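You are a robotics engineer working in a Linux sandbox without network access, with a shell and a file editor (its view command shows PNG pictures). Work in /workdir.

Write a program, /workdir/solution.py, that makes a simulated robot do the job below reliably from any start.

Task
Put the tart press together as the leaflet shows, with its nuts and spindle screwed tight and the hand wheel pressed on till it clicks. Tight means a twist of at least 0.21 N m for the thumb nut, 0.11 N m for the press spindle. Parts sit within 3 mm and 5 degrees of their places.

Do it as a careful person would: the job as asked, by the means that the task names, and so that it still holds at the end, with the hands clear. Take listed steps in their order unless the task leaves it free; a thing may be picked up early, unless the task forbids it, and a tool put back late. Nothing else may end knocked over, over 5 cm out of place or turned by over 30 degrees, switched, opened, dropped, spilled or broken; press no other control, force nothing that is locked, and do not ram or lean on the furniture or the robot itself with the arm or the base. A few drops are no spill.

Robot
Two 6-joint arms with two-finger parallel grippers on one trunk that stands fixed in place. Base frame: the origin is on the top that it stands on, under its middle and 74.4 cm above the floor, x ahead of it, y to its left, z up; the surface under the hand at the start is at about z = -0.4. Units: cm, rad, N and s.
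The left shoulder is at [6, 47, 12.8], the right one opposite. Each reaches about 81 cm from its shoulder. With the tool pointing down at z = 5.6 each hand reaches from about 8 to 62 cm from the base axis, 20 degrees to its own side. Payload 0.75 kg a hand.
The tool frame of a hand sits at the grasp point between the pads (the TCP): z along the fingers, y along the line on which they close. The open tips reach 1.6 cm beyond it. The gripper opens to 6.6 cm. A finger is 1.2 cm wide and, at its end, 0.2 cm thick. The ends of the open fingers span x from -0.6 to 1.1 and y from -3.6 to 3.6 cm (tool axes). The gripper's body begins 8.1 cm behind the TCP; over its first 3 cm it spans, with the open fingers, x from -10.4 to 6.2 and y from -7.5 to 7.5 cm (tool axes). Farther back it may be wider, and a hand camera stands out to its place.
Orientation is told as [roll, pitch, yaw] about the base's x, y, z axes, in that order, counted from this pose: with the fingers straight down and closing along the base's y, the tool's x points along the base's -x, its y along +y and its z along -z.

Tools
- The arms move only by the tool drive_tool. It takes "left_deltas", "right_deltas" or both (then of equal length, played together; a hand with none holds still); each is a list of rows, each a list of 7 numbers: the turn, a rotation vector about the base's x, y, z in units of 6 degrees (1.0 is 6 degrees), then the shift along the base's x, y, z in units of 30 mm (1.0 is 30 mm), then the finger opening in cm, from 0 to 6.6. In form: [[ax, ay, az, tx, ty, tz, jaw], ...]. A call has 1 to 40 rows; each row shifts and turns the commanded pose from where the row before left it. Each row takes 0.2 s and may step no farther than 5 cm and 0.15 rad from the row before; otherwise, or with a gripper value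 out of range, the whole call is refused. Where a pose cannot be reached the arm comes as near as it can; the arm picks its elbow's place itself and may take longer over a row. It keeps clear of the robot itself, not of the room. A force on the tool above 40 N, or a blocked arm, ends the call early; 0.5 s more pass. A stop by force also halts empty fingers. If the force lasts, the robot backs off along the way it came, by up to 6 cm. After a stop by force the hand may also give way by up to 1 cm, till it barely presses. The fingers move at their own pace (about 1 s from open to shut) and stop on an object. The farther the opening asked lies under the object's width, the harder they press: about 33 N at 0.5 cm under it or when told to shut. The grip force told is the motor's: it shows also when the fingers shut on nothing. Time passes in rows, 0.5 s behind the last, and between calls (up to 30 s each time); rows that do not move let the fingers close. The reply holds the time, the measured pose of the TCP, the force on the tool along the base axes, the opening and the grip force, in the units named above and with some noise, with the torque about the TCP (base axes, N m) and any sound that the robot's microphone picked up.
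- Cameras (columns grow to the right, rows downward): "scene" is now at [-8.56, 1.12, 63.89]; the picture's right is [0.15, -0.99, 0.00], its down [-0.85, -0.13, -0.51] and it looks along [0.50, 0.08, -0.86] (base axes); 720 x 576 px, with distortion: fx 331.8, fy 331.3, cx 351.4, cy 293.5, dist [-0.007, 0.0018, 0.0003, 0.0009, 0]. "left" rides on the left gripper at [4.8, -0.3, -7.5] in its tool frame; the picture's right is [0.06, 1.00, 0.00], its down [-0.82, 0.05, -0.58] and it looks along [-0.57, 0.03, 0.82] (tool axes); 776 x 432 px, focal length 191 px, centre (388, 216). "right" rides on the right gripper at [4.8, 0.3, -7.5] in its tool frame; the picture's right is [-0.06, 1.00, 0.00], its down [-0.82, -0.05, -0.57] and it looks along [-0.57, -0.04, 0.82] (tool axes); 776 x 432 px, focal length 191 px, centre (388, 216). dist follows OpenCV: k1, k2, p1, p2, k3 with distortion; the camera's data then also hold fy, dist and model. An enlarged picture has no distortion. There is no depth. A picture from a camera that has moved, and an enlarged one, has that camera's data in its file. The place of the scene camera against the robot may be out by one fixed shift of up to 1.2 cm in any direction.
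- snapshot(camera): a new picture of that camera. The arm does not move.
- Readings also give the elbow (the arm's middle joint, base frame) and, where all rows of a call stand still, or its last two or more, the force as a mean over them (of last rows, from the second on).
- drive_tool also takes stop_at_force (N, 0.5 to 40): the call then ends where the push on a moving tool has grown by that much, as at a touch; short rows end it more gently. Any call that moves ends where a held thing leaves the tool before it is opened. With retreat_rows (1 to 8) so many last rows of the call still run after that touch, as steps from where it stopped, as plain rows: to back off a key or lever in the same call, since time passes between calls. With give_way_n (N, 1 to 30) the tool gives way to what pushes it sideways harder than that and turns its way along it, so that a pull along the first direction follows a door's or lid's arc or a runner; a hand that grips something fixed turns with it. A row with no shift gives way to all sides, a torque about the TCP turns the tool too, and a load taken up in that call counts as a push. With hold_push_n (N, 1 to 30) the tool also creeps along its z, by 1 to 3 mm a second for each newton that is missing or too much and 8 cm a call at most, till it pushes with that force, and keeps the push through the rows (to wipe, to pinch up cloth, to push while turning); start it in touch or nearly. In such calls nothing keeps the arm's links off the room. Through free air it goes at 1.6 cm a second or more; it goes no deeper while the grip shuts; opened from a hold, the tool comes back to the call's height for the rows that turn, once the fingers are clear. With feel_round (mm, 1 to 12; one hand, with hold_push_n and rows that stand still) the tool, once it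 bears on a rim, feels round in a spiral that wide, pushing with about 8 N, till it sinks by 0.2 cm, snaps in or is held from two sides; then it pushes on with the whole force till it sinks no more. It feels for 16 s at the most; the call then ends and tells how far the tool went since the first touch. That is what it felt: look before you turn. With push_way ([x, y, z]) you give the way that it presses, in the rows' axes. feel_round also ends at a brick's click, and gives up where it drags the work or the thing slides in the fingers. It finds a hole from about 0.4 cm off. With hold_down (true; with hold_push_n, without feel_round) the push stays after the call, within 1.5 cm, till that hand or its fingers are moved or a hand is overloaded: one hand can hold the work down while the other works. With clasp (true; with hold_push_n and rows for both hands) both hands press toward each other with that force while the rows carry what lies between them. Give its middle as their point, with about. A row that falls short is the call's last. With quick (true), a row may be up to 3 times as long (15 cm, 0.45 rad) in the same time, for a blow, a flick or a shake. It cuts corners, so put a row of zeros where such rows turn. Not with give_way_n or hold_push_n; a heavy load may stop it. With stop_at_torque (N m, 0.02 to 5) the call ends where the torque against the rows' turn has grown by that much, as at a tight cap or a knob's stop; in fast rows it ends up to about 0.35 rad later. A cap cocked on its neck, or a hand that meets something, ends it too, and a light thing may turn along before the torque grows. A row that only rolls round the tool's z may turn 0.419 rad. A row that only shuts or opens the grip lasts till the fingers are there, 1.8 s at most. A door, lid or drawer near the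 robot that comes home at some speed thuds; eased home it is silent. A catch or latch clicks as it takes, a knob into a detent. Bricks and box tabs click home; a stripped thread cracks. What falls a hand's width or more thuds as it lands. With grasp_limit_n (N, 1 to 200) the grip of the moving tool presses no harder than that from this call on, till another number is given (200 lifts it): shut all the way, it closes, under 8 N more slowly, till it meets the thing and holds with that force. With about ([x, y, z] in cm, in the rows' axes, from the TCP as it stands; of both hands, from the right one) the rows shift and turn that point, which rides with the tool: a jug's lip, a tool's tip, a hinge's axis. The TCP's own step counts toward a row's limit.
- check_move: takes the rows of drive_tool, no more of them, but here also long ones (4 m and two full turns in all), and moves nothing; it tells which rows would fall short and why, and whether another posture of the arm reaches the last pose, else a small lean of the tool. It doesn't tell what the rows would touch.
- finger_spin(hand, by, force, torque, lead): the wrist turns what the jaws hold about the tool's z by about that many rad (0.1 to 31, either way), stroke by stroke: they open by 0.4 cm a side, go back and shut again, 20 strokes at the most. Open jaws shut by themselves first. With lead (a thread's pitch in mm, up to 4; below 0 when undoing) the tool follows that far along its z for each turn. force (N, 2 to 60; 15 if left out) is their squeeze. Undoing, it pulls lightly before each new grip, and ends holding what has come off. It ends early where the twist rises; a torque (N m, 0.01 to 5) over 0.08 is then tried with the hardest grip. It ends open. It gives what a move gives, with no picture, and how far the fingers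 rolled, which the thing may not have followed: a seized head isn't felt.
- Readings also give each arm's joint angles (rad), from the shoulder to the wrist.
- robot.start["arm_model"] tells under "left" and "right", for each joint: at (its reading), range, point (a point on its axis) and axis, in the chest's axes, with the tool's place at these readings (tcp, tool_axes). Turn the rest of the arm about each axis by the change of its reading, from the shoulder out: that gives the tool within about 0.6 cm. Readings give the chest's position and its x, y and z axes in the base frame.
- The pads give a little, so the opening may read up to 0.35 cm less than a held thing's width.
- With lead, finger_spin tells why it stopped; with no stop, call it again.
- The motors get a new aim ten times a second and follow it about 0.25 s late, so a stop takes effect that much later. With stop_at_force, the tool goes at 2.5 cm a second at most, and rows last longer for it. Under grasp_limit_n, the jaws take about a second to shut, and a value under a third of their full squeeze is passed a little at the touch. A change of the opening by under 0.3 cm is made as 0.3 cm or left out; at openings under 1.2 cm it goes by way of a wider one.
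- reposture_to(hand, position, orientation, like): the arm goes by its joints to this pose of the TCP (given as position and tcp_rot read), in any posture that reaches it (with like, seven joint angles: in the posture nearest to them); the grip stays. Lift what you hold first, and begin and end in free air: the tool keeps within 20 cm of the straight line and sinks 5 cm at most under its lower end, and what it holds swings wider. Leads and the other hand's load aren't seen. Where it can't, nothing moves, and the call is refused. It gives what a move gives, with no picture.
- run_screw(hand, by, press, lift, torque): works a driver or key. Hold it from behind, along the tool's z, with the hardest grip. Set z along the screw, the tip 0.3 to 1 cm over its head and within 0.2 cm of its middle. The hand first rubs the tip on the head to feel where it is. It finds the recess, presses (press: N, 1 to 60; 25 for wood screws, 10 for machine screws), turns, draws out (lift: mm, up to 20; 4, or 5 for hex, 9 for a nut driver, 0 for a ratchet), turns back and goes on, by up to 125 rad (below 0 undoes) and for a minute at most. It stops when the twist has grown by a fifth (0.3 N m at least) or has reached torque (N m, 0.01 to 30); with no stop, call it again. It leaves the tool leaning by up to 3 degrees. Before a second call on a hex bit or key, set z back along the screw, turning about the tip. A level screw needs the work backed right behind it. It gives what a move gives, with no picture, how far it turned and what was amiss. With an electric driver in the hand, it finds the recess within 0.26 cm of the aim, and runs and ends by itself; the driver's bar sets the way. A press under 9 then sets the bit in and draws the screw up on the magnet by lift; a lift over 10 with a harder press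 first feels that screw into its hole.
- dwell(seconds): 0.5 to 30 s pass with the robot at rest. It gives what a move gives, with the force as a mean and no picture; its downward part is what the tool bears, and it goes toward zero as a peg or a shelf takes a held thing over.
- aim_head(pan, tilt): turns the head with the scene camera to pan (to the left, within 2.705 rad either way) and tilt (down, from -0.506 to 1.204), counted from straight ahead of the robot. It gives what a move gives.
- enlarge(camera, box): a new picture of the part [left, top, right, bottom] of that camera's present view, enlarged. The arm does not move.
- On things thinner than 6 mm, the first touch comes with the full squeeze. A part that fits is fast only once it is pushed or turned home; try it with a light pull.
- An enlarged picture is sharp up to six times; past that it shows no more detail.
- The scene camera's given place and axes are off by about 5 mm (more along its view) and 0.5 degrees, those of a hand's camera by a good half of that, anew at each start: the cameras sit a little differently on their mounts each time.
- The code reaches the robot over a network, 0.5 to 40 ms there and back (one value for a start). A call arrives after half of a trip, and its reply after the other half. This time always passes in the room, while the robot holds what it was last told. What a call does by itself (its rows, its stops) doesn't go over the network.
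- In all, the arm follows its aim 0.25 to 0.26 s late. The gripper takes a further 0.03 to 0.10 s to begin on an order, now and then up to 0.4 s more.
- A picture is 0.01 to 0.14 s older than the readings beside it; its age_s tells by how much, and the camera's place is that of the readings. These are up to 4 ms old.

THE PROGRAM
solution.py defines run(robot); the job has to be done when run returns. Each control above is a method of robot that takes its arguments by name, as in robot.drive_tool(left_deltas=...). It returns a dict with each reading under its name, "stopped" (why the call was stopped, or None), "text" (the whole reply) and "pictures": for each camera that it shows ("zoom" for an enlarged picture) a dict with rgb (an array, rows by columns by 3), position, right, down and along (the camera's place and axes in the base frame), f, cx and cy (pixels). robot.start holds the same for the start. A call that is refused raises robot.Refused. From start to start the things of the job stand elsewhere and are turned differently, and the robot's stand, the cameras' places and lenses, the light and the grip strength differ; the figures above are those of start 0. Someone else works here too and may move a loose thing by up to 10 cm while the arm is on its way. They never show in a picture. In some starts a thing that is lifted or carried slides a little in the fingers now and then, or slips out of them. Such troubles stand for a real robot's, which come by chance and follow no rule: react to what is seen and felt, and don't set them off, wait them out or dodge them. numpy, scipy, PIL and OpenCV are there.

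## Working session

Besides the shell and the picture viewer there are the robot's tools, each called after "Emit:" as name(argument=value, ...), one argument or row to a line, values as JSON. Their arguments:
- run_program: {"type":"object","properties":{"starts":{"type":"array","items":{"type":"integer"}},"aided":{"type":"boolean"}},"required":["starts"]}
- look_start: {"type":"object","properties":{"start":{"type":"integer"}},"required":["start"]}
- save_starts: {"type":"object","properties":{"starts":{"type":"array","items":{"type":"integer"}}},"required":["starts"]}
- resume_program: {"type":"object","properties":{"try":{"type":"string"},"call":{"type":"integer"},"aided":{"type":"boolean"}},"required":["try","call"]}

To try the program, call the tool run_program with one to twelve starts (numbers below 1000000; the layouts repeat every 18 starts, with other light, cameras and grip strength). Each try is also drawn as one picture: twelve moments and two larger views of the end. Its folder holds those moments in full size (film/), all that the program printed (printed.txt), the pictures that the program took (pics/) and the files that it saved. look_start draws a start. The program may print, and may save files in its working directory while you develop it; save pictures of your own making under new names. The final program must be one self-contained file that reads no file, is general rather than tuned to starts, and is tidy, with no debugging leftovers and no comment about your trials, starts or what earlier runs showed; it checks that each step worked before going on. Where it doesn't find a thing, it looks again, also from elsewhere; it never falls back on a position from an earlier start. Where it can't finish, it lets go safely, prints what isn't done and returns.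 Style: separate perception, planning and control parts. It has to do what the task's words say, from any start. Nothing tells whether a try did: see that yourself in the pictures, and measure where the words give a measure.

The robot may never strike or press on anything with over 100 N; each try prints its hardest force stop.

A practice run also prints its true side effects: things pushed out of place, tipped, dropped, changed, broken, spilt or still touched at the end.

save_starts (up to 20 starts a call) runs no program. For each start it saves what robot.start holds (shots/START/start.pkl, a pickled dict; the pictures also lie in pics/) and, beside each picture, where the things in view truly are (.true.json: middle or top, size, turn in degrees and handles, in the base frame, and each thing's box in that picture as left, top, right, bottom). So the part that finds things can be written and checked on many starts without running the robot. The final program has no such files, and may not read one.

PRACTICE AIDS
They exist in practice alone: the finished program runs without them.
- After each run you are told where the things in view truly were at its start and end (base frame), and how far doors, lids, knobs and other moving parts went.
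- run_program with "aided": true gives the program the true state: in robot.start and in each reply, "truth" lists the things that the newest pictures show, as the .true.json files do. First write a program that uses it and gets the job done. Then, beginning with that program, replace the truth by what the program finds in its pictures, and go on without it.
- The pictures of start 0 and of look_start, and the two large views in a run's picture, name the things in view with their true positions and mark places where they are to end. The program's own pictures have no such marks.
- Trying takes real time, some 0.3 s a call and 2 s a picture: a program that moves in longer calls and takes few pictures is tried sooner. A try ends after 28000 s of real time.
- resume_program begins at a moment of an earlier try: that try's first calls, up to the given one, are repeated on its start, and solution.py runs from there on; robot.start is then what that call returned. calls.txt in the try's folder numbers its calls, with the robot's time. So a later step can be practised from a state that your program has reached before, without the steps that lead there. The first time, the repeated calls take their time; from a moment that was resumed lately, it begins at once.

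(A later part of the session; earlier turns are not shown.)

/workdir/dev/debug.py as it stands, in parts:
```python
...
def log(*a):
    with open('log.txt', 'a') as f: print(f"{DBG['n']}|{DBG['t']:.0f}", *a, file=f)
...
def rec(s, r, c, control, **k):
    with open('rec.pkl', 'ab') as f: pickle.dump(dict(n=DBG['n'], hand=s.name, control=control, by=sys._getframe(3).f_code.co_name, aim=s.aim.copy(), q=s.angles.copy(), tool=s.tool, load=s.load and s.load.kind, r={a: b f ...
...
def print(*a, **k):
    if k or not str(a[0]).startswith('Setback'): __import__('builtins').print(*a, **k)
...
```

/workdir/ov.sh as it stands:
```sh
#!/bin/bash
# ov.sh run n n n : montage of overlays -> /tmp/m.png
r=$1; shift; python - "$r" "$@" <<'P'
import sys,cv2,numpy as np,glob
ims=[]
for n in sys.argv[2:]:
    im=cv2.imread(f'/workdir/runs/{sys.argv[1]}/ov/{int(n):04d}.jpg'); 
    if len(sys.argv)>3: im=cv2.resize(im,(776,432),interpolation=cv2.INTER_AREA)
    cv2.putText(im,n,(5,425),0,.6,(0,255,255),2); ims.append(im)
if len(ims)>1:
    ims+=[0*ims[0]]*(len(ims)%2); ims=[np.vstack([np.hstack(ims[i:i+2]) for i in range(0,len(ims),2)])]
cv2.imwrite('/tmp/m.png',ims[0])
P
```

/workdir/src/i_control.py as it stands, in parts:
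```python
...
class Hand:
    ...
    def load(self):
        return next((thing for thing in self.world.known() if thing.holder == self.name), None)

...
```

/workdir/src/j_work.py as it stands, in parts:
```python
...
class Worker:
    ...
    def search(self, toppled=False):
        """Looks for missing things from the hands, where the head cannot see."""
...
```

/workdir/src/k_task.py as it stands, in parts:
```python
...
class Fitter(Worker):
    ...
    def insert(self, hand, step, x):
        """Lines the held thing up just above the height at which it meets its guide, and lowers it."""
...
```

View /tmp/m.png

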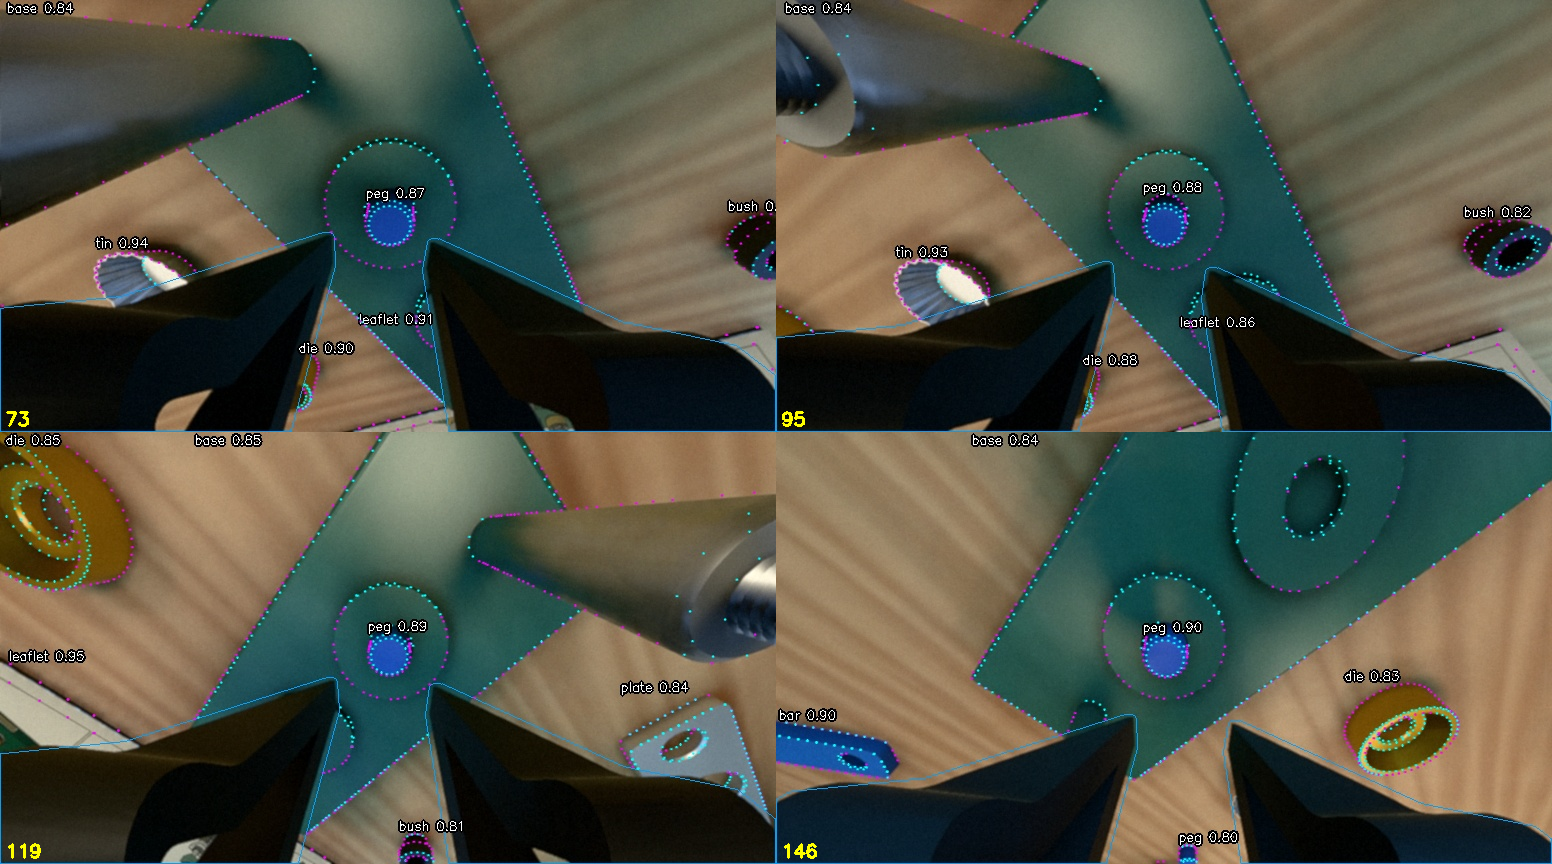

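```bash
cd /workdir; cat > solution.py <<'E'
def run(robot):
    r = robot.snapshot(camera="scene")
    for t in r.get("truth", []):
        s = str(t)
        if any(k in s for k in ("peg", "base", "dowel")): print(s[:230])
E
sed -n '/^1243|1550 tighten/,$p' runs/030_start26/log.txt | cut -c1-170 | uniq | head -80
```

```text
1243|1550 tighten True 8 0.39 [-97.1 0.1 156.7 1.8 0.6 9.7] lean 0 [-1.0 0.4 1.2 -0.1 1.5 -0.5]
1245|1552 STEP nut 9.7
1245|1552 take nut left cost 2.3 [498.2 312.6 20.3 18.4 14.8 -141.0] [-0.5 0.5 1.7 0.5 0.9 -1.6]
1247|1557   look tool [0.4 -0.1 -0.4 0.0 0.0 0.0] base 0.00 [-0.0 0.0 0.0] nut 0.91 [-0.1 -0.2 0.0 0.0 0.0 0.0]
1252|1562   desc 5 to 0.00 got -0.03 [0.3 -0.2 0.4 0.0 -0.2] [2.0 -2.3 5.2]
1253|1564   took 2.87 18.0
1255|1565   look tool [0.5 -0.2 -0.3 -0.0 0.0 0.1] base 0.00 [-0.0 -0.0 0.0] nut 0.90 [2.1 1.8 -0.5 1.1 -1.3 0.0]
1257|1570   look tool [0.2 0.4 0.2 0.1 -0.1 -0.0] base 0.83 [0.0 -0.0 0.0] nut 0.89 [0.8 0.6 -0.7 0.1 -0.5 0.0]
1260|1573   desc 3 to 1.95 got 1.96 [1.1 -0.4 -0.2 -0.5 -0.0] [2.5 -1.9 5.5]
1261|1573   look tool [0.1 0.2 0.1 0.0 -0.0 0.0] base 0.90 [0.0 -0.0 -0.0] nut 0.89 [0.5 0.5 -0.5 0.2 -0.2 -0.0]
1264|1576   desc 3 to 1.05 got 0.92 [0.7 0.0 -0.1 -0.3 0.1] [2.5 -0.7 5.2]
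1265|1577   desc 1 to 0.15 got 0.80 [0.5 0.6 0.0 -0.2 0.1] [8.6 -7.1 11.8]
1268|1580   look tool [-0.2 0.2 0.2 -0.0 -0.0 0.0] base 0.88 [0.4 -0.1 -0.2] nut 0.49 [0.5 -0.0 -1.1 -2.7 -2.5 -0.0]
1269|1580   look tool [-0.1 0.2 0.1 0.0 -0.0 0.0] base 0.90 [0.2 0.1 -0.0] nut 0.82 [-4.9 -5.5 -7.7 6.5 -1.5 0.0]
1269|1580 put nut on base [91.2 4.6 156.3 -6.6 1.2 -87.1]
1270|1582 SETBACK the nut doesn't sit in its place
1270|1582 STEP recovered
1270|1582 take nut left cost 2.7 [473.1 100.0 173.8 30.5 -2.6 -5.9] [-0.8 0.4 1.3 0.4 1.1 2.2]
1272|1587   look tool [-0.2 -0.2 0.5 0.1 0.2 0.1] base 0.90 [-0.1 -0.3 0.2] nut 0.82 [-1.9 -1.2 1.6 -0.2 0.1 -0.0]
1277|1592   desc 5 to 0.00 got -0.05 [0.6 -0.0 -0.2 -0.3 0.3] [-1.2 3.3 2.1]
1278|1594   took 2.90 19.0
1280|1596   look tool [0.1 -0.1 0.0 0.0 0.1 0.0] base 0.92 [0.1 0.0 0.0] nut 0.75 [1.8 2.1 1.1 -1.5 2.1 0.0]
1282|1598   look tool [0.5 -0.1 0.2 0.0 0.0 0.1] base 0.90 [0.1 0.1 0.0] nut 0.79 [0.2 -0.4 1.1 -2.2 0.9 -0.0]
1286|1602   desc 4 to 1.95 got 1.78 [0.4 0.2 0.0 -0.1 0.1] [14.8 -14.4 3.7]
1287|1602   look tool [0.2 -0.2 0.3 0.0 0.0 0.0] base 0.90 [0.1 0.1 -0.0] nut 0.81 [0.3 -0.2 0.9 0.4 0.3 0.0]
1295|1610   desc 8 to 1.05 got 1.11 [1.8 0.6 1.2 1.5 0.1] [7.3 -10.0 6.0]
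1300|1615   desc 5 to 0.15 got 0.59 [1.8 -1.7 1.4 2.0 0.1] [4.4 -7.3 12.2]
1304|1619   look tool [-0.2 -0.5 0.4 -0.1 0.1 0.1] base 0.90 [-0.1 0.5 0.0] nut 0.60 [-1.6 1.0 1.3 -1.3 -1.1 0.0]
1305|1619   look tool [-0.1 0.0 -0.1 -0.0 0.0 0.0] base 0.90 [-0.1 0.0 -0.0] nut 0.64 [-1.7 2.1 6.8 2.4 -2.4 -0.0]
1305|1619 put nut on base [99.1 1.8 170.8 -2.5 2.3 -87.5]
1306|1620 SETBACK the nut doesn't sit in its place
1307|1622 STEP recovered
1307|1622 take nut left cost 2.7 [487.0 105.2 188.8 9.0 -24.9 -75.1] [-0.6 0.5 1.1 -0.3 1.2 -2.4]
1310|1632   look tool [-0.5 -0.4 0.4 0.0 0.0 0.0] base 0.90 [0.1 -0.2 -0.0] nut 0.68 [1.6 1.3 0.7 4.5 3.8 -0.0]
1315|1637   desc 5 to 0.00 got -0.10 [0.8 -0.6 0.1 -0.1 -0.1] [17.2 -12.2 3.6]
1316|1639 FORGET nut [491.3 96.8 171.6 -6.5 -2.7 -78.9]
1316|1639 SETBACK the nut was missed by the fingers
1318|1642 STEP recovered
1325|1650 detect scene missing [] new nut[43.0 21.9]
1325|1650 detect scene missing [] new
1325|1650 take nut left cost 2.5 [429.8 220.7 20.3 -2.8 -23.8 83.0] [-0.4 0.4 1.8 -0.6 0.9 1.6]
1327|1658   look tool [0.0 0.9 -0.6 -0.0 -0.0 -0.2] base 0.78 [0.0 0.0 0.0] nut 0.91 [0.5 -0.9 0.0 0.0 0.0 0.0]
1332|1663   desc 5 to 0.00 got -0.02 [0.5 0.3 0.1 -0.1 0.2] [2.6 -1.3 6.3]
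1333|1665   took 2.90 18.6
1335|1666   look tool [0.3 0.5 0.5 0.1 -0.2 0.1] base 0.72 [-0.0 0.1 -0.0] nut 0.88 [-0.4 -1.9 -0.1 -2.4 0.6 0.0]
1337|1670   look tool [0.1 1.0 0.0 -0.0 0.2 -0.1] base 0.83 [-0.0 0.0 0.0] nut 0.89 [-0.0 -0.6 -0.7 0.2 0.1 0.0]
1340|1673   desc 3 to 1.95 got 1.72 [-0.4 1.1 -0.7 -0.1 0.0] [7.8 -5.7 4.9]
1341|1673   look tool [0.1 0.3 0.1 0.0 0.0 -0.1] base 0.00 [0.1 0.0 0.0] nut 0.89 [-0.1 -0.8 -0.4 -0.5 -0.2 -0.0]
1342|1674   desc 1 to 1.05 got 0.87 [0.3 1.1 -0.6 -0.1 0.2] [10.0 -8.3 6.7]
1348|1680   desc 6 to 0.15 got 0.49 [-1.0 3.0 0.7 1.0 0.4] [14.9 -11.5 13.4]
1352|1684   look tool [0.1 0.2 -0.1 0.1 -0.1 0.0] base 0.88 [-0.2 -0.2 0.0] nut 0.89 [0.5 -0.5 -0.6 -0.4 -0.6 -0.0]
1352|1684 put nut on base [97.6 -0.3 163.4 -0.7 0.2 14.4]
1355|1688   look tool [-0.2 0.3 0.4 -0.0 0.0 0.0] base 0.83 [-0.0 -0.1 0.0] nut 0.89 [-0.2 0.2 -0.2 -0.1 0.4 0.0]
1360|1693   desc 5 to 0.00 got 0.06 [-0.7 -1.3 0.2 -0.2 -0.0] [11.9 -9.9 2.5]
1363|1696   look tool [0.0 -0.8 -0.3 0.1 0.2 0.3] base 0.83 [0.1 0.2 -0.0] nut 0.89 [-0.2 0.3 0.6 0.3 0.3 -0.0]
1368|1706   look tool [-0.1 -0.3 0.1 0.1 0.1 -0.1] base 0.85 [-0.0 0.1 -0.0] nut 0.89 [-0.0 0.0 -1.0 -0.1 0.0 -0.0]
1369|1711 FORGET nut [488.4 96.1 162.8 -0.0 0.2 22.8]
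1369|1711 SETBACK the nut was missed by the fingers
1372|1715 STEP recovered
1380|1725 detect scene missing ['nut'] new
1380|1725 detect scene missing [] new nut[73.2 58.2]
1380|1725 SETBACK no grasp suits the nut
1380|1725 STEP recovered
1380|1725 SETBACK no grasp suits the nut
1380|1725 STEP recovered
1380|1725 SETBACK no grasp suits the nut
1380|1725 STEP recovered
1380|1725 SETBACK no grasp suits the nut
1380|1725 STEP recovered
1380|1725 SETBACK no grasp suits the nut
1380|1725 STEP recovered
1380|1725 SETBACK no grasp suits the nut
1380|1725 STEP recovered
1380|1725 SETBACK no grasp suits the nut
1380|1725 STEP recovered
1380|1725 SETBACK no grasp suits the nut
1380|1725 STEP recovered
1380|1725 SETBACK no grasp suits the nut
1380|1725 STEP recovered
1380|1725 SETBACK no grasp suits the nut
```

Emit:
resume_program(
  try="030_start26",
  call=73,
  aided=true,
)

```text
start 26: the program ran to its end; ended at 107 s after 1 calls; force stops 0; side effects: none; picture: runs/031_start26/film.png
truly, at the start (base frame, cm): tart press base middle [39.3, 7.9, 8.0], turned -172.0 degrees; centring peg middle [38.9, 19.6, 0.6], turned 41.0 degrees; cup die middle [30.9, -23.2, 1.0], turned -34.0 degrees; fluted tart tin middle [34.4, -7.2, 0.7], turned -103.0 degrees; pillar spring middle [18.7, -14.0, 3.2], turned 120.0 degrees; guide bush middle [45.7, 23.1, 0.8], turned 152.0 degrees; shell punch middle [40.8, -21.9, 2.4], turned -177.0 degrees; centring peg middle [23.4, -12.4, 0.6], turned -75.0 degrees; cup die middle [44.3, -6.3, 1.0], turned -96.0 degrees; fluted tart tin middle [28.8, -37.6, 0.7], turned -57.0 degrees; pillar spring middle [10.0, -16.2, 3.2], turned -114.0 degrees; guide bush middle [18.7, -1.7, 0.8], turned 11.0 degrees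; shell punch middle [19.1, -34.4, 2.4], turned -111.0 degrees; punch plate middle [24.7, 34.1, 0.3], turned -86.0 degrees; pressure bar middle [10.7, 15.6, 0.3], turned -52.0 degrees; press bridge middle [34.4, 39.7, 0.9], turned -96.0 degrees
truly, at the end (base frame, cm): tart press base middle [39.3, 7.9, 8.0], turned -172.0 degrees; centring peg middle [35.7, 7.4, 2.8], turned 29.0 degrees; cup die middle [30.9, -23.2, 1.0], turned -34.0 degrees; fluted tart tin middle [34.4, -7.2, 0.7], turned -103.0 degrees; pillar spring middle [18.7, -14.0, 3.2], turned 120.0 degrees; guide bush middle [45.7, 23.1, 0.8], turned 152.0 degrees; shell punch middle [40.8, -21.9, 2.4], turned -177.0 degrees; centring peg middle [23.4, -12.4, 0.6], turned -75.0 degrees; cup die middle [44.3, -6.3, 1.0], turned -96.0 degrees; fluted tart tin middle [28.8, -37.6, 0.7], turned -57.0 degrees; pillar spring middle [10.0, -16.2, 3.2], turned -114.0 degrees; guide bush middle [18.7, -1.7, 0.8], turned 11.0 degrees; shell punch middle [19.1, -34.4, 2.4], turned -111.0 degrees; punch plate middle [24.7, 34.1, 0.3], turned -86.0 degrees; pressure bar middle [10.7, 15.6, 0.3], turned -52.0 degrees; press bridge middle [34.4, 39.7, 0.9], turned -96.0 degrees
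{'name': 'tart press base', 'centre': [39.3, 7.9, 8.0], 'size': [25.0, 11.0, 16.7], 'yaw': -172.0, 'tilt': 0, 'foot_top_z': [-0.3, 16.4]}
{'name': 'centring peg', 'centre': [35.7, 7.4, 2.8], 'size': [1.9, 1.9, 1.8], 'yaw': 29.0, 'tilt': 0, 'foot_top_z': [1.9, 3.6]}
{'name': 'centring peg', 'centre': [23.4, -12.4, 0.6], 'size': [1.9, 1.9, 1.8], 'yaw': -75.0, 'tilt': 0, 'foot_top_z': [-0.3, 1.4]}
```

```bash
cd /workdir; cat dev/p2.py; cat > dev/rr.py <<'E'
import sys,pickle,numpy as np
np.set_printoptions(suppress=True,precision=2,linewidth=200)
def recs(d):
    f=open(f'/workdir/runs/{d}/rec.pkl','rb')
    while 1:
        try: yield pickle.load(f)
        except EOFError: return
if __name__=='__main__':
  for r in recs(sys.argv[1]):
    if int(sys.argv[2])<=r['n']<=int(sys.argv[3]):
        h=r['hand']; q=r['r']
        print(r['n'],f"{q['time_s']:.1f}",h[0],r['by'][:9],r['tool'][:3,3],'q',r['q'],'F',np.round(q[h+'_ft_force']).astype(int),'T',q[h+'_wrist_torque'][2],'w',q[h+'_grip_width'],q[h+'_grip_force'],q.get('stopped') or '',q.get('heard') or '')
E
python dev/rr.py 030_start26 1360 1372; ./ov.sh 030_start26 1261 1268 1304 1363 1368 1352
for s in 19 26 29; do grep -A4 -E 'put peg on|pressed' runs/030_start$s/log.txt | grep -E 'put peg on|pressed|to -0.52' | awk '/put peg|pressed/{match($0,/\[.*\]/); split(substr($0,RSTART+1),a," "); z=a[3]} /to -0.52/{printf "%.1f ", z+8+10*$7}'; echo; done
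```

```text
exec(open('/workdir/dev/lib.py').read())
def state(path):
    d=pickle.load(open(path,'rb')); w=World(pickle.load(open(os.path.dirname(path)+'/first.pkl','rb'))['start'])
    w.mean,w.covariance,w.angles,w.openings=d['mean'],d['cov'],d['angles'],d['openings']
    for t,(h,t.local,t.known,t.place) in zip(w.things,d['things']): t.holder=w.things[h] if isinstance(h,int) else h
    w.heights,w.bare=d['terrain']; return w,d['terrain']
def layout(s):
    fs=sorted(f for f in glob.glob('/workdir/runs/*/st/first.pkl') if int(f.split('start')[1].split('/')[0])%18==s and f.split('/')[-3]>'017' and '022_' not in f)
    for f in fs[::-1]:
        if pickle.load(open(f,'rb'))['n']<80: return state(f)
    f=f'/tmp/sv{s}.pkl'
    if not os.path.exists(f): return None,None
    w=World(start(s)); w.mean,w.covariance,w.angles,ts,ter=pickle.load(open(f,'rb'))
    for t,(t.local,t.known) in zip(w.things,ts):
        if t.local[2,2]>.9: t.local=upright(t.local[:3,3],yaw_of(t.local))
    w.heights,w.bare=ter; return w,ter
def recs(d):
    out=[]
    with open(d+'/rec.pkl','rb') as f:
        while True:
            try: out.append(pickle.load(f))
            except EOFError: return out
1360 1693.3 l send [48.8   9.84 18.67] q [-0.69  0.68  0.7  -0.07  1.57 -0.03] F [ 12 -10   2] T -0.04 w 4.2 0.1  
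1361 1694.3 l send [48.8   9.84 18.67] q [-0.69  0.68  0.7  -0.07  1.57 -0.03] F [13 -9  1] T 0.0 w 4.2 0.0  
1362 1696.2 l send [48.61  9.66 18.73] q [-0.7   0.68  0.7  -0.06  1.57 -2.59] F [ 0  1 -6] T 0.01 w 4.2 0.1  
1364 1698.5 l send [48.66  9.71 18.83] q [-0.7   0.68  0.7  -0.06  1.57 -2.59] F [-5  5 -2] T 0.01 w 2.97 7.4  
1365 1701.8 l send [48.55  9.78 18.95] q [-0.7   0.66  0.72 -0.06  1.55  2.58] F [ 18 -14   9] T -0.01 w 2.9 5.2  
1366 1703.0 l send [48.51  9.79 18.94] q [-0.7   0.66  0.72 -0.06  1.56  2.59] F [-3  3 -6] T 0.05 w 4.2 0.0  
1367 1706.2 l send [48.55  9.64 19.3 ] q [-0.7   0.66  0.71 -0.06  1.56 -2.59] F [ 15 -13   6] T -0.03 w 4.2 0.1  
1369 1710.9 l send [48.48  9.59 19.64] q [-0.7   0.66  0.71 -0.07  1.56 -2.6 ] F [ 8 -8  5] T -0.02 w 0.0 14.6  
1370 1711.6 l send [48.49  9.59 19.66] q [-0.7   0.66  0.71 -0.07  1.56 -2.6 ] F [ 12 -10   7] T -0.05 w 0.0 13.9  
1371 1712.7 l send [48.63  9.75 19.68] q [-0.7   0.66  0.71 -0.06  1.56 -2.6 ] F [-8  8 -7] T 0.05 w 1.29 0.2  
1372 1714.8 l send [48.57  9.82 21.43] q [-0.7   0.68  0.62 -0.06  1.63 -2.6 ] F [-18  14  -8] T 0.01 w 1.29 0.0  
41.7 41.0 
41.5 40.9 
41.2 
```

View /tmp/m.png

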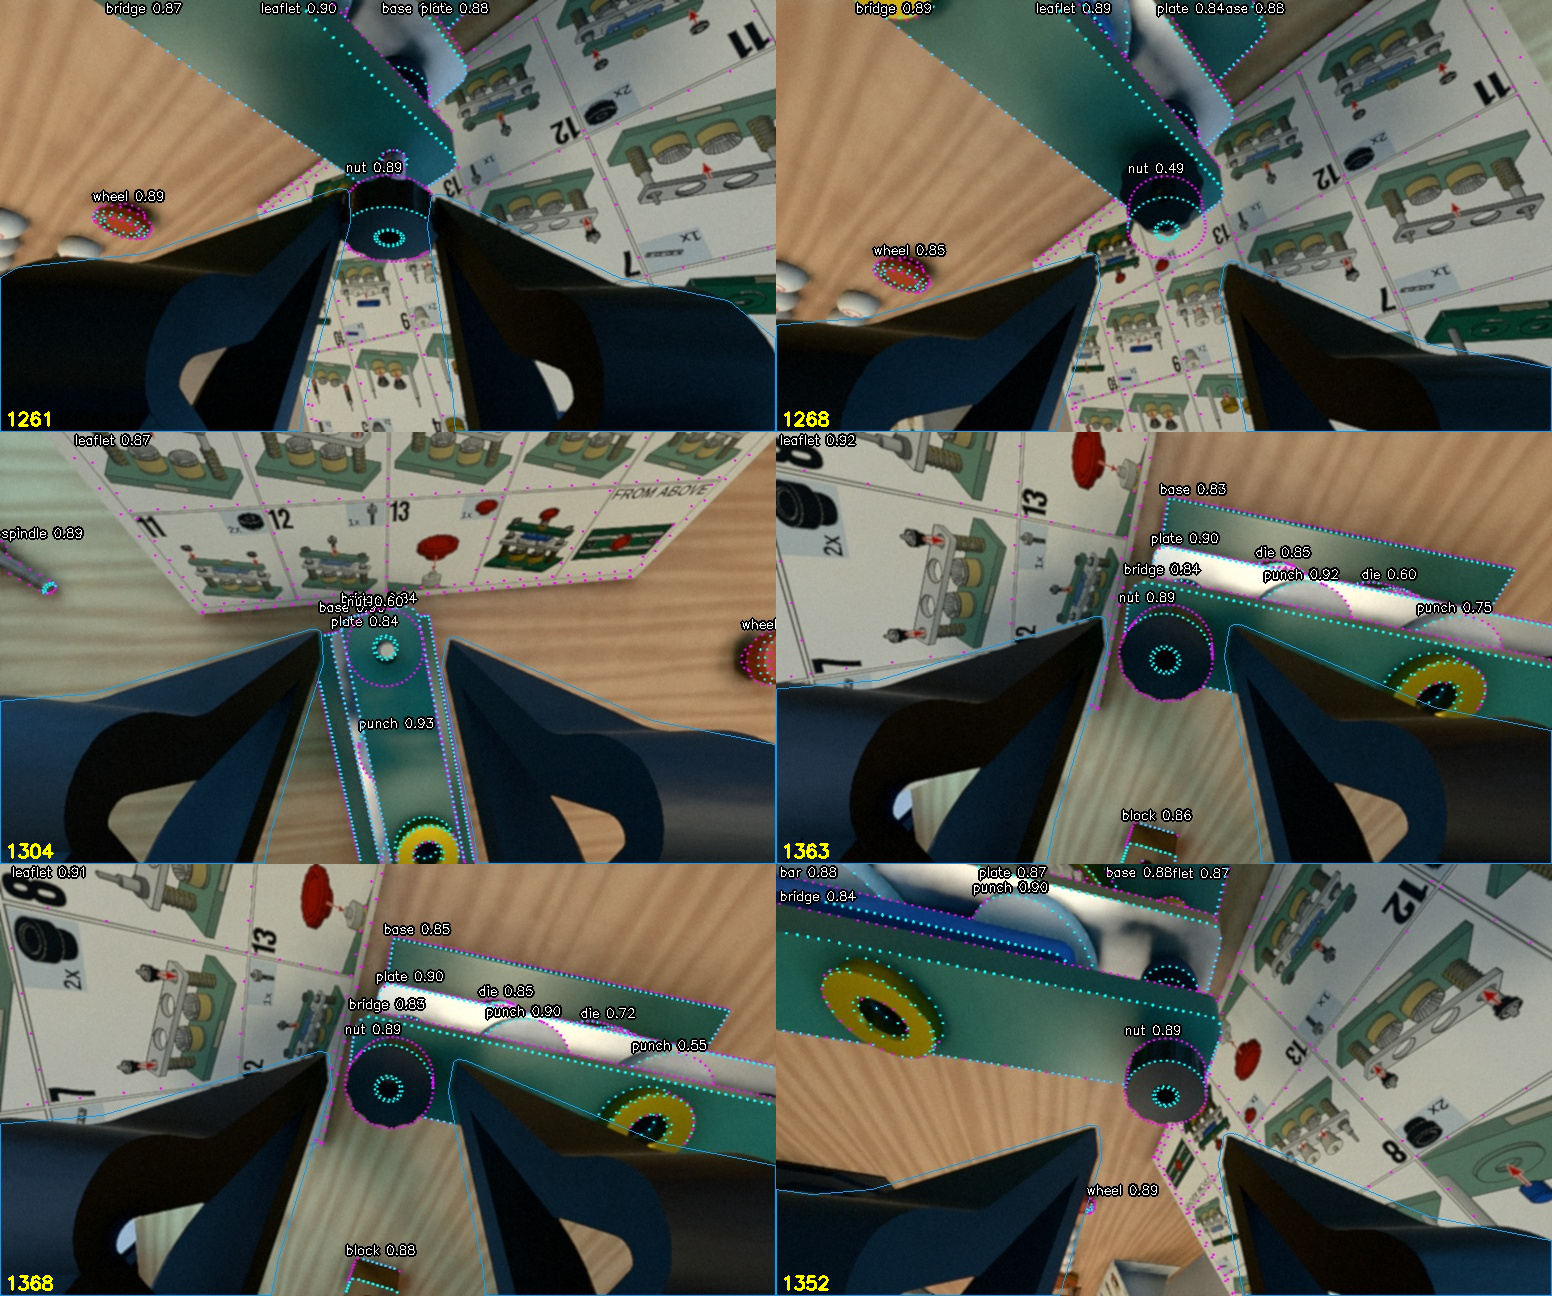

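```bash
cd /workdir; python - <<'E'
import sys; sys.path.insert(0,'dev')
from rr import *
for r in recs('030_start26'):
    if 1355<=r['n']<=1371 or 1257<=r['n']<=1266 or 1287<=r['n']<=1301: print(r['n'],np.round(r['q'][:5]*1e3).astype(int),np.round((r['aim']-r['q'])*1e3).astype(int),r['tool'][:3,3],np.round(r['r']['left_ft_force']).astype(int))
E
sed -n '/^304|410 put tin/,/^407|521 SETB/p' runs/030_start29/log.txt | cut -c1-150 | grep -v look;  sed -n '/^363|468 take/,/^443|552 SETB/p' runs/030_start19/log.txt | cut -c1-150
```

```text
1258 [-704  481 1025  -40 1253] [-5 -5 -2  6  3 -4] [48.45  9.9  20.37] [2 0 4]
1259 [-707  482 1034  -38 1251] [-2 -6 -1  3 -4 -2] [48.29  9.86 20.02] [ 3 -1  5]
1260 [-707  483 1040  -38 1243] [-2 -4 -4  3 -3 -1] [48.33  9.85 19.74] [ 2 -2  6]
1262 [-707  483 1051  -38 1231] [-2 -2 -7  3  0  0] [48.36  9.85 19.43] [ 1 -2  5]
1263 [-707  484 1058  -38 1223] [-1 -3 -5  2 -1  0] [48.36  9.8  19.18] [ 2 -2  5]
1264 [-707  484 1072  -38 1212] [ 0 -4 -8  2 -1  1] [48.32  9.84 18.75] [ 2 -1  5]
1265 [-707  484 1077  -38 1205] [ 0 -4 -3  2 -3  2] [48.34  9.79 18.63] [ 9 -7 12]
1266 [-707  484 1082  -37 1202] [ 0 -5 -8  1  0  2] [48.33  9.84 18.43] [ 4 -2  5]
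1288 [-812  450 1171  272 1144] [ -2 -44  -2   5  -5  -2] [47.8   9.86 18.37] [ 14 -15   3]
1289 [-812  449 1179  274 1136] [ -1 -42  -1   3  -7   1] [47.8   9.87 18.26] [ 14 -14   3]
1290 [-812  445 1186  275 1127] [  0 -38  -1   3  -5  -1] [47.81  9.84 18.26] [ 11 -12   4]
1291 [-812  444 1190  278 1119] [  1 -36   4   1  -7  -3] [47.86  9.82 18.23] [ 11 -12   5]
1292 [-811  442 1195  277 1112] [  2 -35  10   2 -10  -2] [47.87  9.81 18.21] [ 11 -12   6]
1293 [-812  438 1205  279 1098] [  3 -33  12   2  -6  -3] [47.88  9.74 18.16] [ 11 -12   7]
1294 [-812  433 1215  281 1086] [  3 -30  15   4  -3  -7] [47.87  9.76 18.15] [ 11 -12   8]
1295 [-813  425 1236  283 1073] [  5 -24   6   6   2  -2] [47.67  9.86 17.91] [  7 -10   6]
1296 [-813  422 1250  286 1065] [  4 -20   0   4   1  -1] [47.58 10.   17.64] [  8 -10   8]
1297 [-811  422 1255  288 1062] [  3 -19   3   4  -4  -1] [47.64 10.11 17.48] [ 6 -8  6]
1298 [-811  420 1260  290 1055] [  3 -16   5   3  -5   0] [47.65 10.1  17.45] [ 8 -9 10]
1299 [-811  418 1266  291 1048] [  3 -13   8   3  -7  -1] [47.65 10.1  17.43] [ 4 -9 10]
1300 [-811  415 1273  294 1039] [ 3 -9  8  2 -6 -4] [47.66 10.1  17.38] [ 4 -7 12]
1301 [-811  415 1273  295 1038] [  0 -26  -5   2  -3  -1] [47.67 10.09 17.4 ] [ 7 -6  1]
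1356 [-697  695  644  -65 1613] [  1 -48  -4   4  -4   1] [48.64  9.67 19.62] [ 0 -3 -5]
1357 [-692  694  656  -66 1600] [ -2 -50   1   3  -4  -4] [48.86  9.79 19.35] [ 22 -18   9]
1358 [-692  685  682  -66 1585] [ -3 -49  -1   3  -4  -5] [48.78  9.85 19.05] [ 22 -18   6]
1359 [-692  682  697  -66 1573] [ -5 -48  -3   3  -4  -7] [48.79  9.87 18.75] [ 22 -18   7]
1360 [-692  680  703  -66 1567] [ -7 -46  -5   4  -3  -8] [48.8   9.84 18.67] [ 12 -10   2]
1361 [-692  680  703  -66 1567] [ -7 -46  -5   4  -3  -8] [48.8   9.84 18.67] [13 -9  1]
1362 [-698  680  702  -61 1568] [ -2 -46  -4  -1  -4 -12] [48.61  9.66 18.73] [ 0  1 -6]
1364 [-698  680  700  -61 1571] [ -2 -46  -2  -1  -7  -5] [48.66  9.71 18.83] [-5  5 -2]
1365 [-698  664  725  -60 1553] [ -2 -32 -17  -3   4  15] [48.55  9.78 18.95] [ 18 -14   9]
1366 [-698  664  725  -59 1555] [ -1 -32 -17  -3   2   6] [48.51  9.79 18.94] [-3  3 -6]
1367 [-698  664  715  -64 1556] [ -2 -32  -7   2   1 -12] [48.55  9.64 19.3 ] [ 15 -13   6]
1369 [-699  659  713  -66 1557] [  0 -27  -5   4   0  -1] [48.48  9.59 19.64] [ 8 -8  5]
1370 [-699  659  712  -66 1557] [  0 -28  -4  -1  -3   0] [48.49  9.59 19.66] [ 12 -10   7]
1371 [-696  658  712  -64 1557] [ -3 -28  -4  -3  -3  -1] [48.63  9.75 19.68] [-8  8 -7]
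304|410 put tin on base [-36.4 0.0 40.0 0.2 0.4 -47.9]
304|410 STEP tin 3.7
304|410 take tin right cost 2.6 [249.3 -298.0 29.0 12.4 -20.2 122.0] [1.0 0.0 2.3 -0.4 1.0 2.3]
312|423   desc 6 to 0.00 got -0.05 [-0.1 0.3 0.1 -0.0 -0.1] [0.4 2.2 5.6]
313|425   took 5.27 6.6
324|442   desc 7 to 1.48 got 1.37 [0.0 0.9 -0.2 0.1 -0.1] [11.6 18.4 0.4]
339|455   desc 14 to 0.58 got 0.70 [-0.6 -0.7 -2.8 1.5 -0.1] [8.8 11.9 12.3]
340|456   desc 1 to 0.45 got 0.70 [-0.6 -0.7 -2.9 1.6 -0.1] [8.4 10.3 12.7]
346|462   desc 5 to 1.48 got 1.53 [0.5 1.3 -3.1 2.1 0.0] [11.6 18.2 -1.4]
353|469   desc 4 to 0.58 got 0.73 [-0.7 -0.4 -0.4 0.3 0.1] [7.7 10.2 12.2]
357|472   desc 4 to 0.45 got 0.71 [-1.0 -1.8 -1.5 0.5 0.0] [4.7 6.7 17.0]
363|479   desc 5 to 1.48 got 1.48 [1.0 0.3 -1.9 0.7 -0.5] [11.8 18.4 -0.4]
372|487   desc 6 to 0.58 got 0.74 [-1.3 -3.1 -1.0 0.3 0.2] [7.6 9.7 12.8]
380|494   desc 8 to 0.45 got 0.73 [-2.6 -5.9 -2.6 1.2 -0.2] [-0.2 -0.9 23.4]
388|502   desc 7 to 1.48 got 1.44 [0.7 0.5 -3.3 1.6 -0.1] [7.2 12.3 -0.4]
395|509   desc 4 to 0.58 got 0.71 [-0.5 -1.0 -0.5 0.1 0.1] [7.3 7.2 12.5]
406|519   desc 11 to 0.45 got 0.77 [-2.7 -10.0 -3.4 1.4 0.0] [0.2 -0.7 23.4]
407|521 SETBACK the tin doesn't go home
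363|468 take tin left cost 1.7 [80.0 126.8 28.7 0.0 -0.0 88.2] [-1.5 0.2 2.1 0.0 0.9 0.0]
365|470   look tool [0.1 0.1 0.1 -0.0 0.0 -0.0] base 0.00 [-0.0 0.0 0.0] tin 0.96 [-0.1 -0.1 0.0 -0.0 0.0 -0.0]
370|475   desc 5 to 0.00 got 0.03 [0.3 0.9 0.1 -0.1 0.1] [1.5 -2.1 5.1]
371|478   took 5.08 6.4
373|479   look tool [0.1 -0.1 -0.2 -0.0 -0.0 0.0] base 0.00 [-0.0 -0.0 0.0] tin 0.96 [-0.0 0.1 0.2 0.4 -0.2 -0.0]
375|487   look tool [0.5 -0.1 -0.2 0.0 -0.1 0.0] base 0.85 [0.0 -0.0 0.0] tin 0.95 [-0.6 -0.4 2.0 -0.4 1.3 0.0]
379|491   desc 4 to 1.48 got 1.52 [-0.4 -0.7 -0.4 -0.1 0.0] [7.3 -10.9 4.0]
380|491   look tool [0.1 -0.1 -0.1 -0.0 -0.0 -0.0] base 0.86 [0.0 0.0 0.0] tin 0.96 [-0.5 0.2 0.8 -0.9 0.5 -0.0]
383|494   desc 3 to 0.58 got 0.78 [-0.9 -0.5 0.2 0.0 -0.0] [10.5 -14.2 14.5]
384|495   desc 1 to 0.45 got 0.78 [-1.2 -0.0 0.4 0.2 -0.1] [9.9 -13.0 15.9]
390|501   desc 5 to 1.48 got 1.50 [-0.3 -0.3 0.8 0.4 -0.0] [14.7 -23.2 2.0]
391|501   look tool [-0.3 -0.2 0.1 0.0 -0.0 -0.0] base 0.86 [0.1 -0.1 0.1] tin 0.96 [-0.3 0.1 0.3 0.0 0.7 0.0]
403|512   desc 12 to 0.58 got 0.84 [-0.9 0.4 3.7 2.4 -0.1] [12.5 -16.5 14.3]
405|514   desc 2 to 0.45 got 0.85 [-1.0 0.4 4.0 2.6 -0.1] [10.2 -11.8 18.8]
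411|520   desc 5 to 1.48 got 1.47 [0.3 -0.7 4.2 2.7 -0.1] [14.8 -21.2 0.5]
412|520   look tool [0.0 -0.1 0.1 -0.0 -0.0 -0.0] base 0.86 [0.4 0.3 0.0] tin 0.96 [-0.2 0.1 0.3 0.1 0.8 0.0]
417|526   desc 3 to 0.58 got 0.88 [-0.7 1.0 0.2 0.4 -0.1] [10.3 -15.8 16.1]
422|531   desc 5 to 0.45 got 0.81 [-2.1 2.8 1.1 1.0 -0.1] [5.5 -9.8 23.4]
428|537   desc 5 to 1.48 got 1.52 [0.3 -0.1 1.6 1.2 -0.0] [15.5 -24.4 2.2]
429|537   look tool [0.1 -0.2 -0.1 0.0 -0.1 -0.1] base 0.87 [-0.4 -0.4 -0.0] tin 0.96 [-0.1 0.1 0.1 -0.2 0.3 -0.0]
434|543   desc 3 to 0.58 got 0.91 [0.7 0.2 0.0 -0.0 -0.0] [10.5 -16.4 14.5]
442|550   desc 8 to 0.45 got 0.83 [-0.7 1.7 1.3 0.9 -0.0] [3.8 -6.9 26.6]
443|552 SETBACK the tin doesn't go home
```

```bash
cd /workdir; ls runs/030_start26/pics | wc -l; grep -n -E '^ *12(4[7]|5[57]|6[189]|72)\b' runs/030_start26/calls.txt | cut -c1-140; python - <<'E'
import cv2,numpy as np
ims=[]
for n in (1247,1255,1257,1261,1269,1272,1280,1287):
    im=cv2.imread(f'/workdir/runs/030_start26/ov/{n:04d}.jpg'); h,w=im.shape[:2]
    c=cv2.resize(im[h//2-110:h//2+90,w//2-100:w//2+100],(400,400),interpolation=cv2.INTER_CUBIC); c=(255*(c/255.)**.6).astype(np.uint8); cv2.putText(c,str(n),(5,390),0,.7,(0,255,255),2); ims.append(c)
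print(h,w)
cv2.imwrite('/tmp/m.png',np.vstack([np.hstack(ims[:4]),np.hstack(ims[4:])]))
E
```

```text
398
1247:1247 1556.7 s enlarge
1255:1255 1565.2 s enlarge
1257:1257 1570.1 s enlarge
1261:1261 1573.3 s enlarge
1268:1268 1580.1 s enlarge
1269:1269 1580.4 s enlarge
1272:1272 1587.1 s enlarge
432 776
```

View /tmp/m.png

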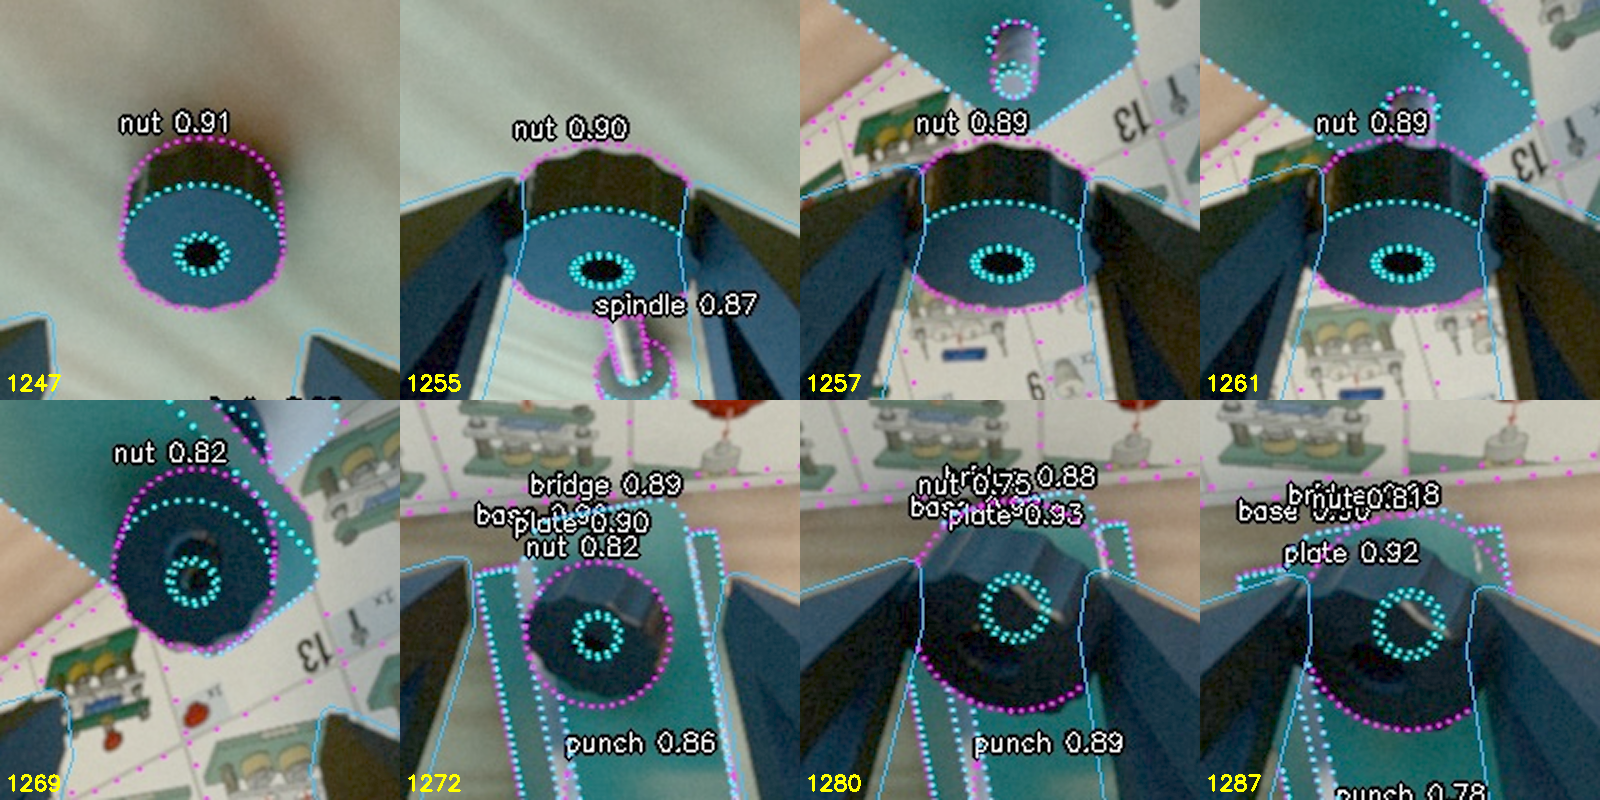

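```bash
cd /workdir; sed -n '/^class Outline/,$p' src/e_picture.py; sed -n '/^class Lathe/,/def hides/p' src/b_shapes.py; sed -n '/^class Shape/,$p' src/b_shapes.py
```

```text
class Outline:
    """The edges of one body that a picture should show, and how they move when the body is nudged."""

    def __init__(self, picture, seen, edges):
        points = carried(seen, edges[:, :3])
        self.pixels = picture.pixels(points)
        tangents = unit(picture.pixels(carried(seen, edges[:, :3] + 0.01 * edges[:, 3:6])) - self.pixels)
        self.normals = tangents[:, ::-1] * (-1, 1)
        scale = picture.focal / points[:, 2]
        self.weights, self.rough = edges[:, 9], edges[:, 10] > 0
        self.blur = np.sqrt(0.4 ** 2 + (edges[:, 10] ** 2 + 0.008 ** 2) * scale ** 2)
        lens = np.zeros((len(points), 2, 3))
        lens[:, 0, 0] = lens[:, 1, 1] = 1
        lens[:, :, 2] = -points[:, :2] / points[:, 2:]
        lens = scale[:, None, None] * lens @ seen[:3, :3]
        self.flow = np.concatenate([lens, np.cross(edges[:, None, :3], lens)], 2)
        slopes = np.einsum("ni,nij->nj", self.normals, self.flow)
        swelling = np.sign((slopes[:, :3] * edges[:, 6:9]).sum(1)) * (self.weights == 1) * self.blur
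        self.slopes = np.column_stack([slopes, swelling])
        self.offsets = self.strengths = None

    def probe(self, picture, reach):
        self.offsets, self.strengths = picture.edges_across(self.pixels, self.normals,
                                                            int(reach + 2 * self.blur.max()), self.rough)

    def clearness(self, change):
        """How clear and how close the edges met after a change are, from 0 to 1."""
        misses = (self.offsets - (self.slopes @ change)[:, None]) / (self.blur[:, None] + 0.4)
        return float(np.average((self.strengths * np.exp(-misses ** 2 / 2)).max(1), weights=self.weights))

    def pull(self, change, doubt):
        """After a change (twist and swelling): the normal equations of the fit, and the share of edges met."""
        misses = self.offsets - (self.slopes @ change)[:, None]
        variance = (1.5 * self.blur) ** 2 + doubt ** 2
        odds = self.strengths * np.exp(-misses ** 2 / (2 * variance[:, None]))
        odds /= odds.sum(1, keepdims=True) + 0.06
        weights = self.weights * min(1.0, 50 / self.weights.sum()) / (self.blur ** 2 + doubt ** 2)
        return (self.slopes.T * (weights * odds.sum(1)) @ self.slopes, self.slopes.T @ (weights * (odds * misses).sum(1)),
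                float(np.average(odds.sum(1), weights=self.weights)))


class Lathe:
    """A solid of revolution about the upright line through (x, 0).

    The profile lists (radius, height) with the material on its left.  An edge
    is a row of eleven numbers: place, direction, outward direction, weight, and
    roughness, which is how far flutes, coils or threads stray from the profile.
    """

    def __init__(self, profile, x=0.0, rough=0.0, creases=True):
        self.profile = np.array(profile, float)
        self.origin = np.array([x, 0.0, 0.0])
        self.rough = rough
        self.creases = creases
        along = unit(np.diff(self.profile, axis=0))
        self.normals = np.stack([along[:, 1], -along[:, 0]], 1)

    def edges(self, eye, spacing):
        eye = eye - self.origin
        rows = np.concatenate(list(self._rings(eye, spacing)) + list(self._flanks(eye, spacing)))
        rows[:, :3] += self.origin
        return rows

    def _rings(self, eye, spacing):
        last = len(self.normals) - 1
        for i, (radius, height) in enumerate(self.profile):
            if radius < 0.05:
                continue
            count = int(np.clip(2 * np.pi * round(radius, 1) / spacing, 12, 120))
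            angle = (np.arange(count) + 0.5 * i) * 2 * np.pi / count
            out = np.stack([np.cos(angle), np.sin(angle), 0 * angle], 1)
            points = out * radius + UP * height
            faces = [out * n[0] + UP * n[1] for n in self.normals[[max(i - 1, 0), min(i, last)]]]
            tangents = np.stack([-out[:, 1], out[:, 0], out[:, 2]], 1)
            yield edge_rows(points, tangents, faces, eye, self.rough, self.creases)

    def _flanks(self, eye, spacing):
        reach, bearing = max(np.hypot(eye[0], eye[1]), 1e-6), np.arctan2(eye[1], eye[0])
        for a, b, normal in zip(self.profile, self.profile[1:], self.normals):
            length = round(float(np.hypot(*(b - a))), 1)
            if normal[0] < 0.3 or length < 0.3:
                continue
            cosine = (a[0] - (eye[2] - a[1]) * normal[1] / normal[0]) / reach
            if abs(cosine) >= 1:
                continue
            count = max(2, int(length / spacing))
            section = a + (b - a) * ((np.arange(count) + 0.5) / count)[:, None]
            for side in (-1, 1):
                angle = bearing + side * np.arccos(cosine)
                plane = np.array([[np.cos(angle), np.sin(angle), 0], UP])
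                rest = np.r_[unit(b - a) @ plane, normal @ plane, 1.0, self.rough]
                yield np.hstack([section @ plane, np.tile(rest, (count, 1))])

    def hides(self, points, eye):
class Shape:
    """A rigid thing made of lathes and slabs, standing on z = 0."""

    def __init__(self, *solids):
        self.solids = solids
        skin = np.concatenate([solid.skin(0.7) for solid in solids])
        self.skin = skin[np.unique(np.round(skin / 0.35), axis=0, return_index=True)[1]]
        self.height = float(skin[:, 2].max())
        self.radius = float(np.hypot(skin[:, 0], skin[:, 1]).max())
        self.middle = UP * self.height / 2
        self.bound = float(np.linalg.norm(skin - self.middle, axis=1).max())
        self.round = all(isinstance(solid, Lathe) for solid in solids)

    def rests(self):
        """The poses in which it can lie on a table with its middle over the origin; first the most upright."""
        hull = cv2.approxPolyDP(cv2.convexHull(self.skin[:, 1:].astype(np.float32)), 0.06, True)[:, 0]
        balance, rests = self.skin[:, 1:].mean(0), [np.eye(4)]
        for a, b in zip(hull, np.roll(hull, -1, 0)):
            along = unit(b - a)
            roll = np.arctan2(along[1], along[0])
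            if (roll > 0.3 or roll < -3.1) and (b - a) @ along > 0.7 and min((balance - a) @ along, (b - balance) @ along) > -0.4:
                turn = rotation((-roll, 0, 0))
                rests.append(pose((0, -turn[1] @ self.middle, -(self.skin @ turn[2]).min()), turn))
        rests.sort(key=lambda rest: -rest[2, 2])
        stands = self.skin[self.skin[:, 2] < 0.05, 1].max() > 0.1 * self.height
        return rests if stands else rests[1:2]

    def edges(self, eye, spacing):
        return np.concatenate([solid.edges(eye, spacing) for solid in self.solids])

    def hides(self, points, eye):
        ray = eye - points
        t = np.clip(((self.middle - points) * ray).sum(1) / (ray * ray).sum(1), 0, 1)
        near = np.flatnonzero(np.linalg.norm(points + t[:, None] * ray - self.middle, axis=1) < self.bound)
        hidden = np.zeros(len(points), bool)
        for solid in self.solids:
            if len(near):
                hit = solid.hides(points[near], eye)
                hidden[near[hit]] = True
                near = near[~hit]
        return hidden


def bore(x, radius, low, high, chamfer):
    """The wall of a hole with chamfered mouths."""
    return Lathe([(radius + chamfer, high), (radius, high - chamfer), (radius, low + chamfer),
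                  (radius + chamfer, low)], x)
```

```bash
cd /workdir; cat > dev/ih.py <<'E'
import re,sys,glob,collections,numpy as np
D=collections.defaultdict(list)
for f in sum([sorted(glob.glob(f'/workdir/runs/{p}/log.txt')) for p in sys.argv[1:]],[]):
    kind=None;cur=None
    for l in open(f):
        m=re.search(r'\d take (\w+) (\w+) cost \S+ \[(.*?)\]',l)
        if m: kind=m[1]; v=np.array(m[3].split(),float); tilt=np.hypot(v[3],v[4]); cur=None
        if ' took ' in l: cur=[]; D[kind].append((f.split('/')[-2].replace('_start',':')+'@'+l.split('|')[0],tilt,cur))
        m=re.search(rf'look .* {kind} (\S+) \[(.*?)\]',l)
        if m and cur is not None and len(cur)<3: cur.append(np.r_[float(m[1]),np.array(m[2].split(),float)])
for k,v in D.items():
    print(k,' '.join(f"{t:.0f}:({np.hypot(*np.sum(c,0)[1:3]):.1f},{np.sum(c,0)[3]:.1f})" for n,t,c in v if len(c)==3)[:900])
E
python dev/ih.py '02[1-9]_*' '030_start2*'
```

```text
peg 0:(0.1,-0.0) 0:(0.6,0.3) 0:(0.2,-0.1) 18:(0.8,-0.2) 0:(0.1,-1.6) 0:(1.2,-1.5) 0:(0.2,-0.4) 24:(1.9,-1.0) 0:(1.9,1.5) 0:(0.8,1.1) 0:(0.4,-0.1) 0:(0.8,-0.1)
nut 0:(0.2,0.1) 0:(0.2,0.3) 0:(0.2,1.0) 24:(4.5,-1.7) 31:(2.7,3.1) 24:(3.3,-1.2) 24:(2.7,-0.9) 0:(0.2,0.4)
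spindle 28:(0.8,-0.3) 0:(0.7,-0.6)
wheel 0:(0.4,-0.3)
die 24:(0.3,-0.2) 0:(0.9,-0.2) 0:(0.2,0.1) 0:(3.0,-2.5) 24:(0.3,-0.8)
tin 12:(0.4,0.6) 0:(0.1,0.5) 0:(0.2,1.1) 0:(0.4,1.5) 12:(0.9,2.0) 0:(2.1,0.6) 24:(1.7,1.2) 0:(0.9,1.1) 0:(0.2,0.7)
spring 24:(4.6,0.3) 24:(5.0,0.7) 12:(2.8,-4.2) 0:(0.6,-1.5) 12:(5.1,-3.2)
plate 0:(0.2,-0.5) 12:(0.2,0.0)
bush 0:(0.1,0.1) 24:(1.6,-1.5) 12:(1.7,-1.1) 0:(0.6,0.2)
punch 0:(1.4,-0.3) 0:(0.4,0.5) 0:(0.4,0.1) 12:(0.3,0.7) 12:(0.3,-0.4) 0:(0.1,-0.4) 12:(0.1,0.5)
bar 0:(0.1,0.0) 12:(1.1,0.1)
bridge 0:(0.1,0.2) 24:(0.8,-3.7)
```

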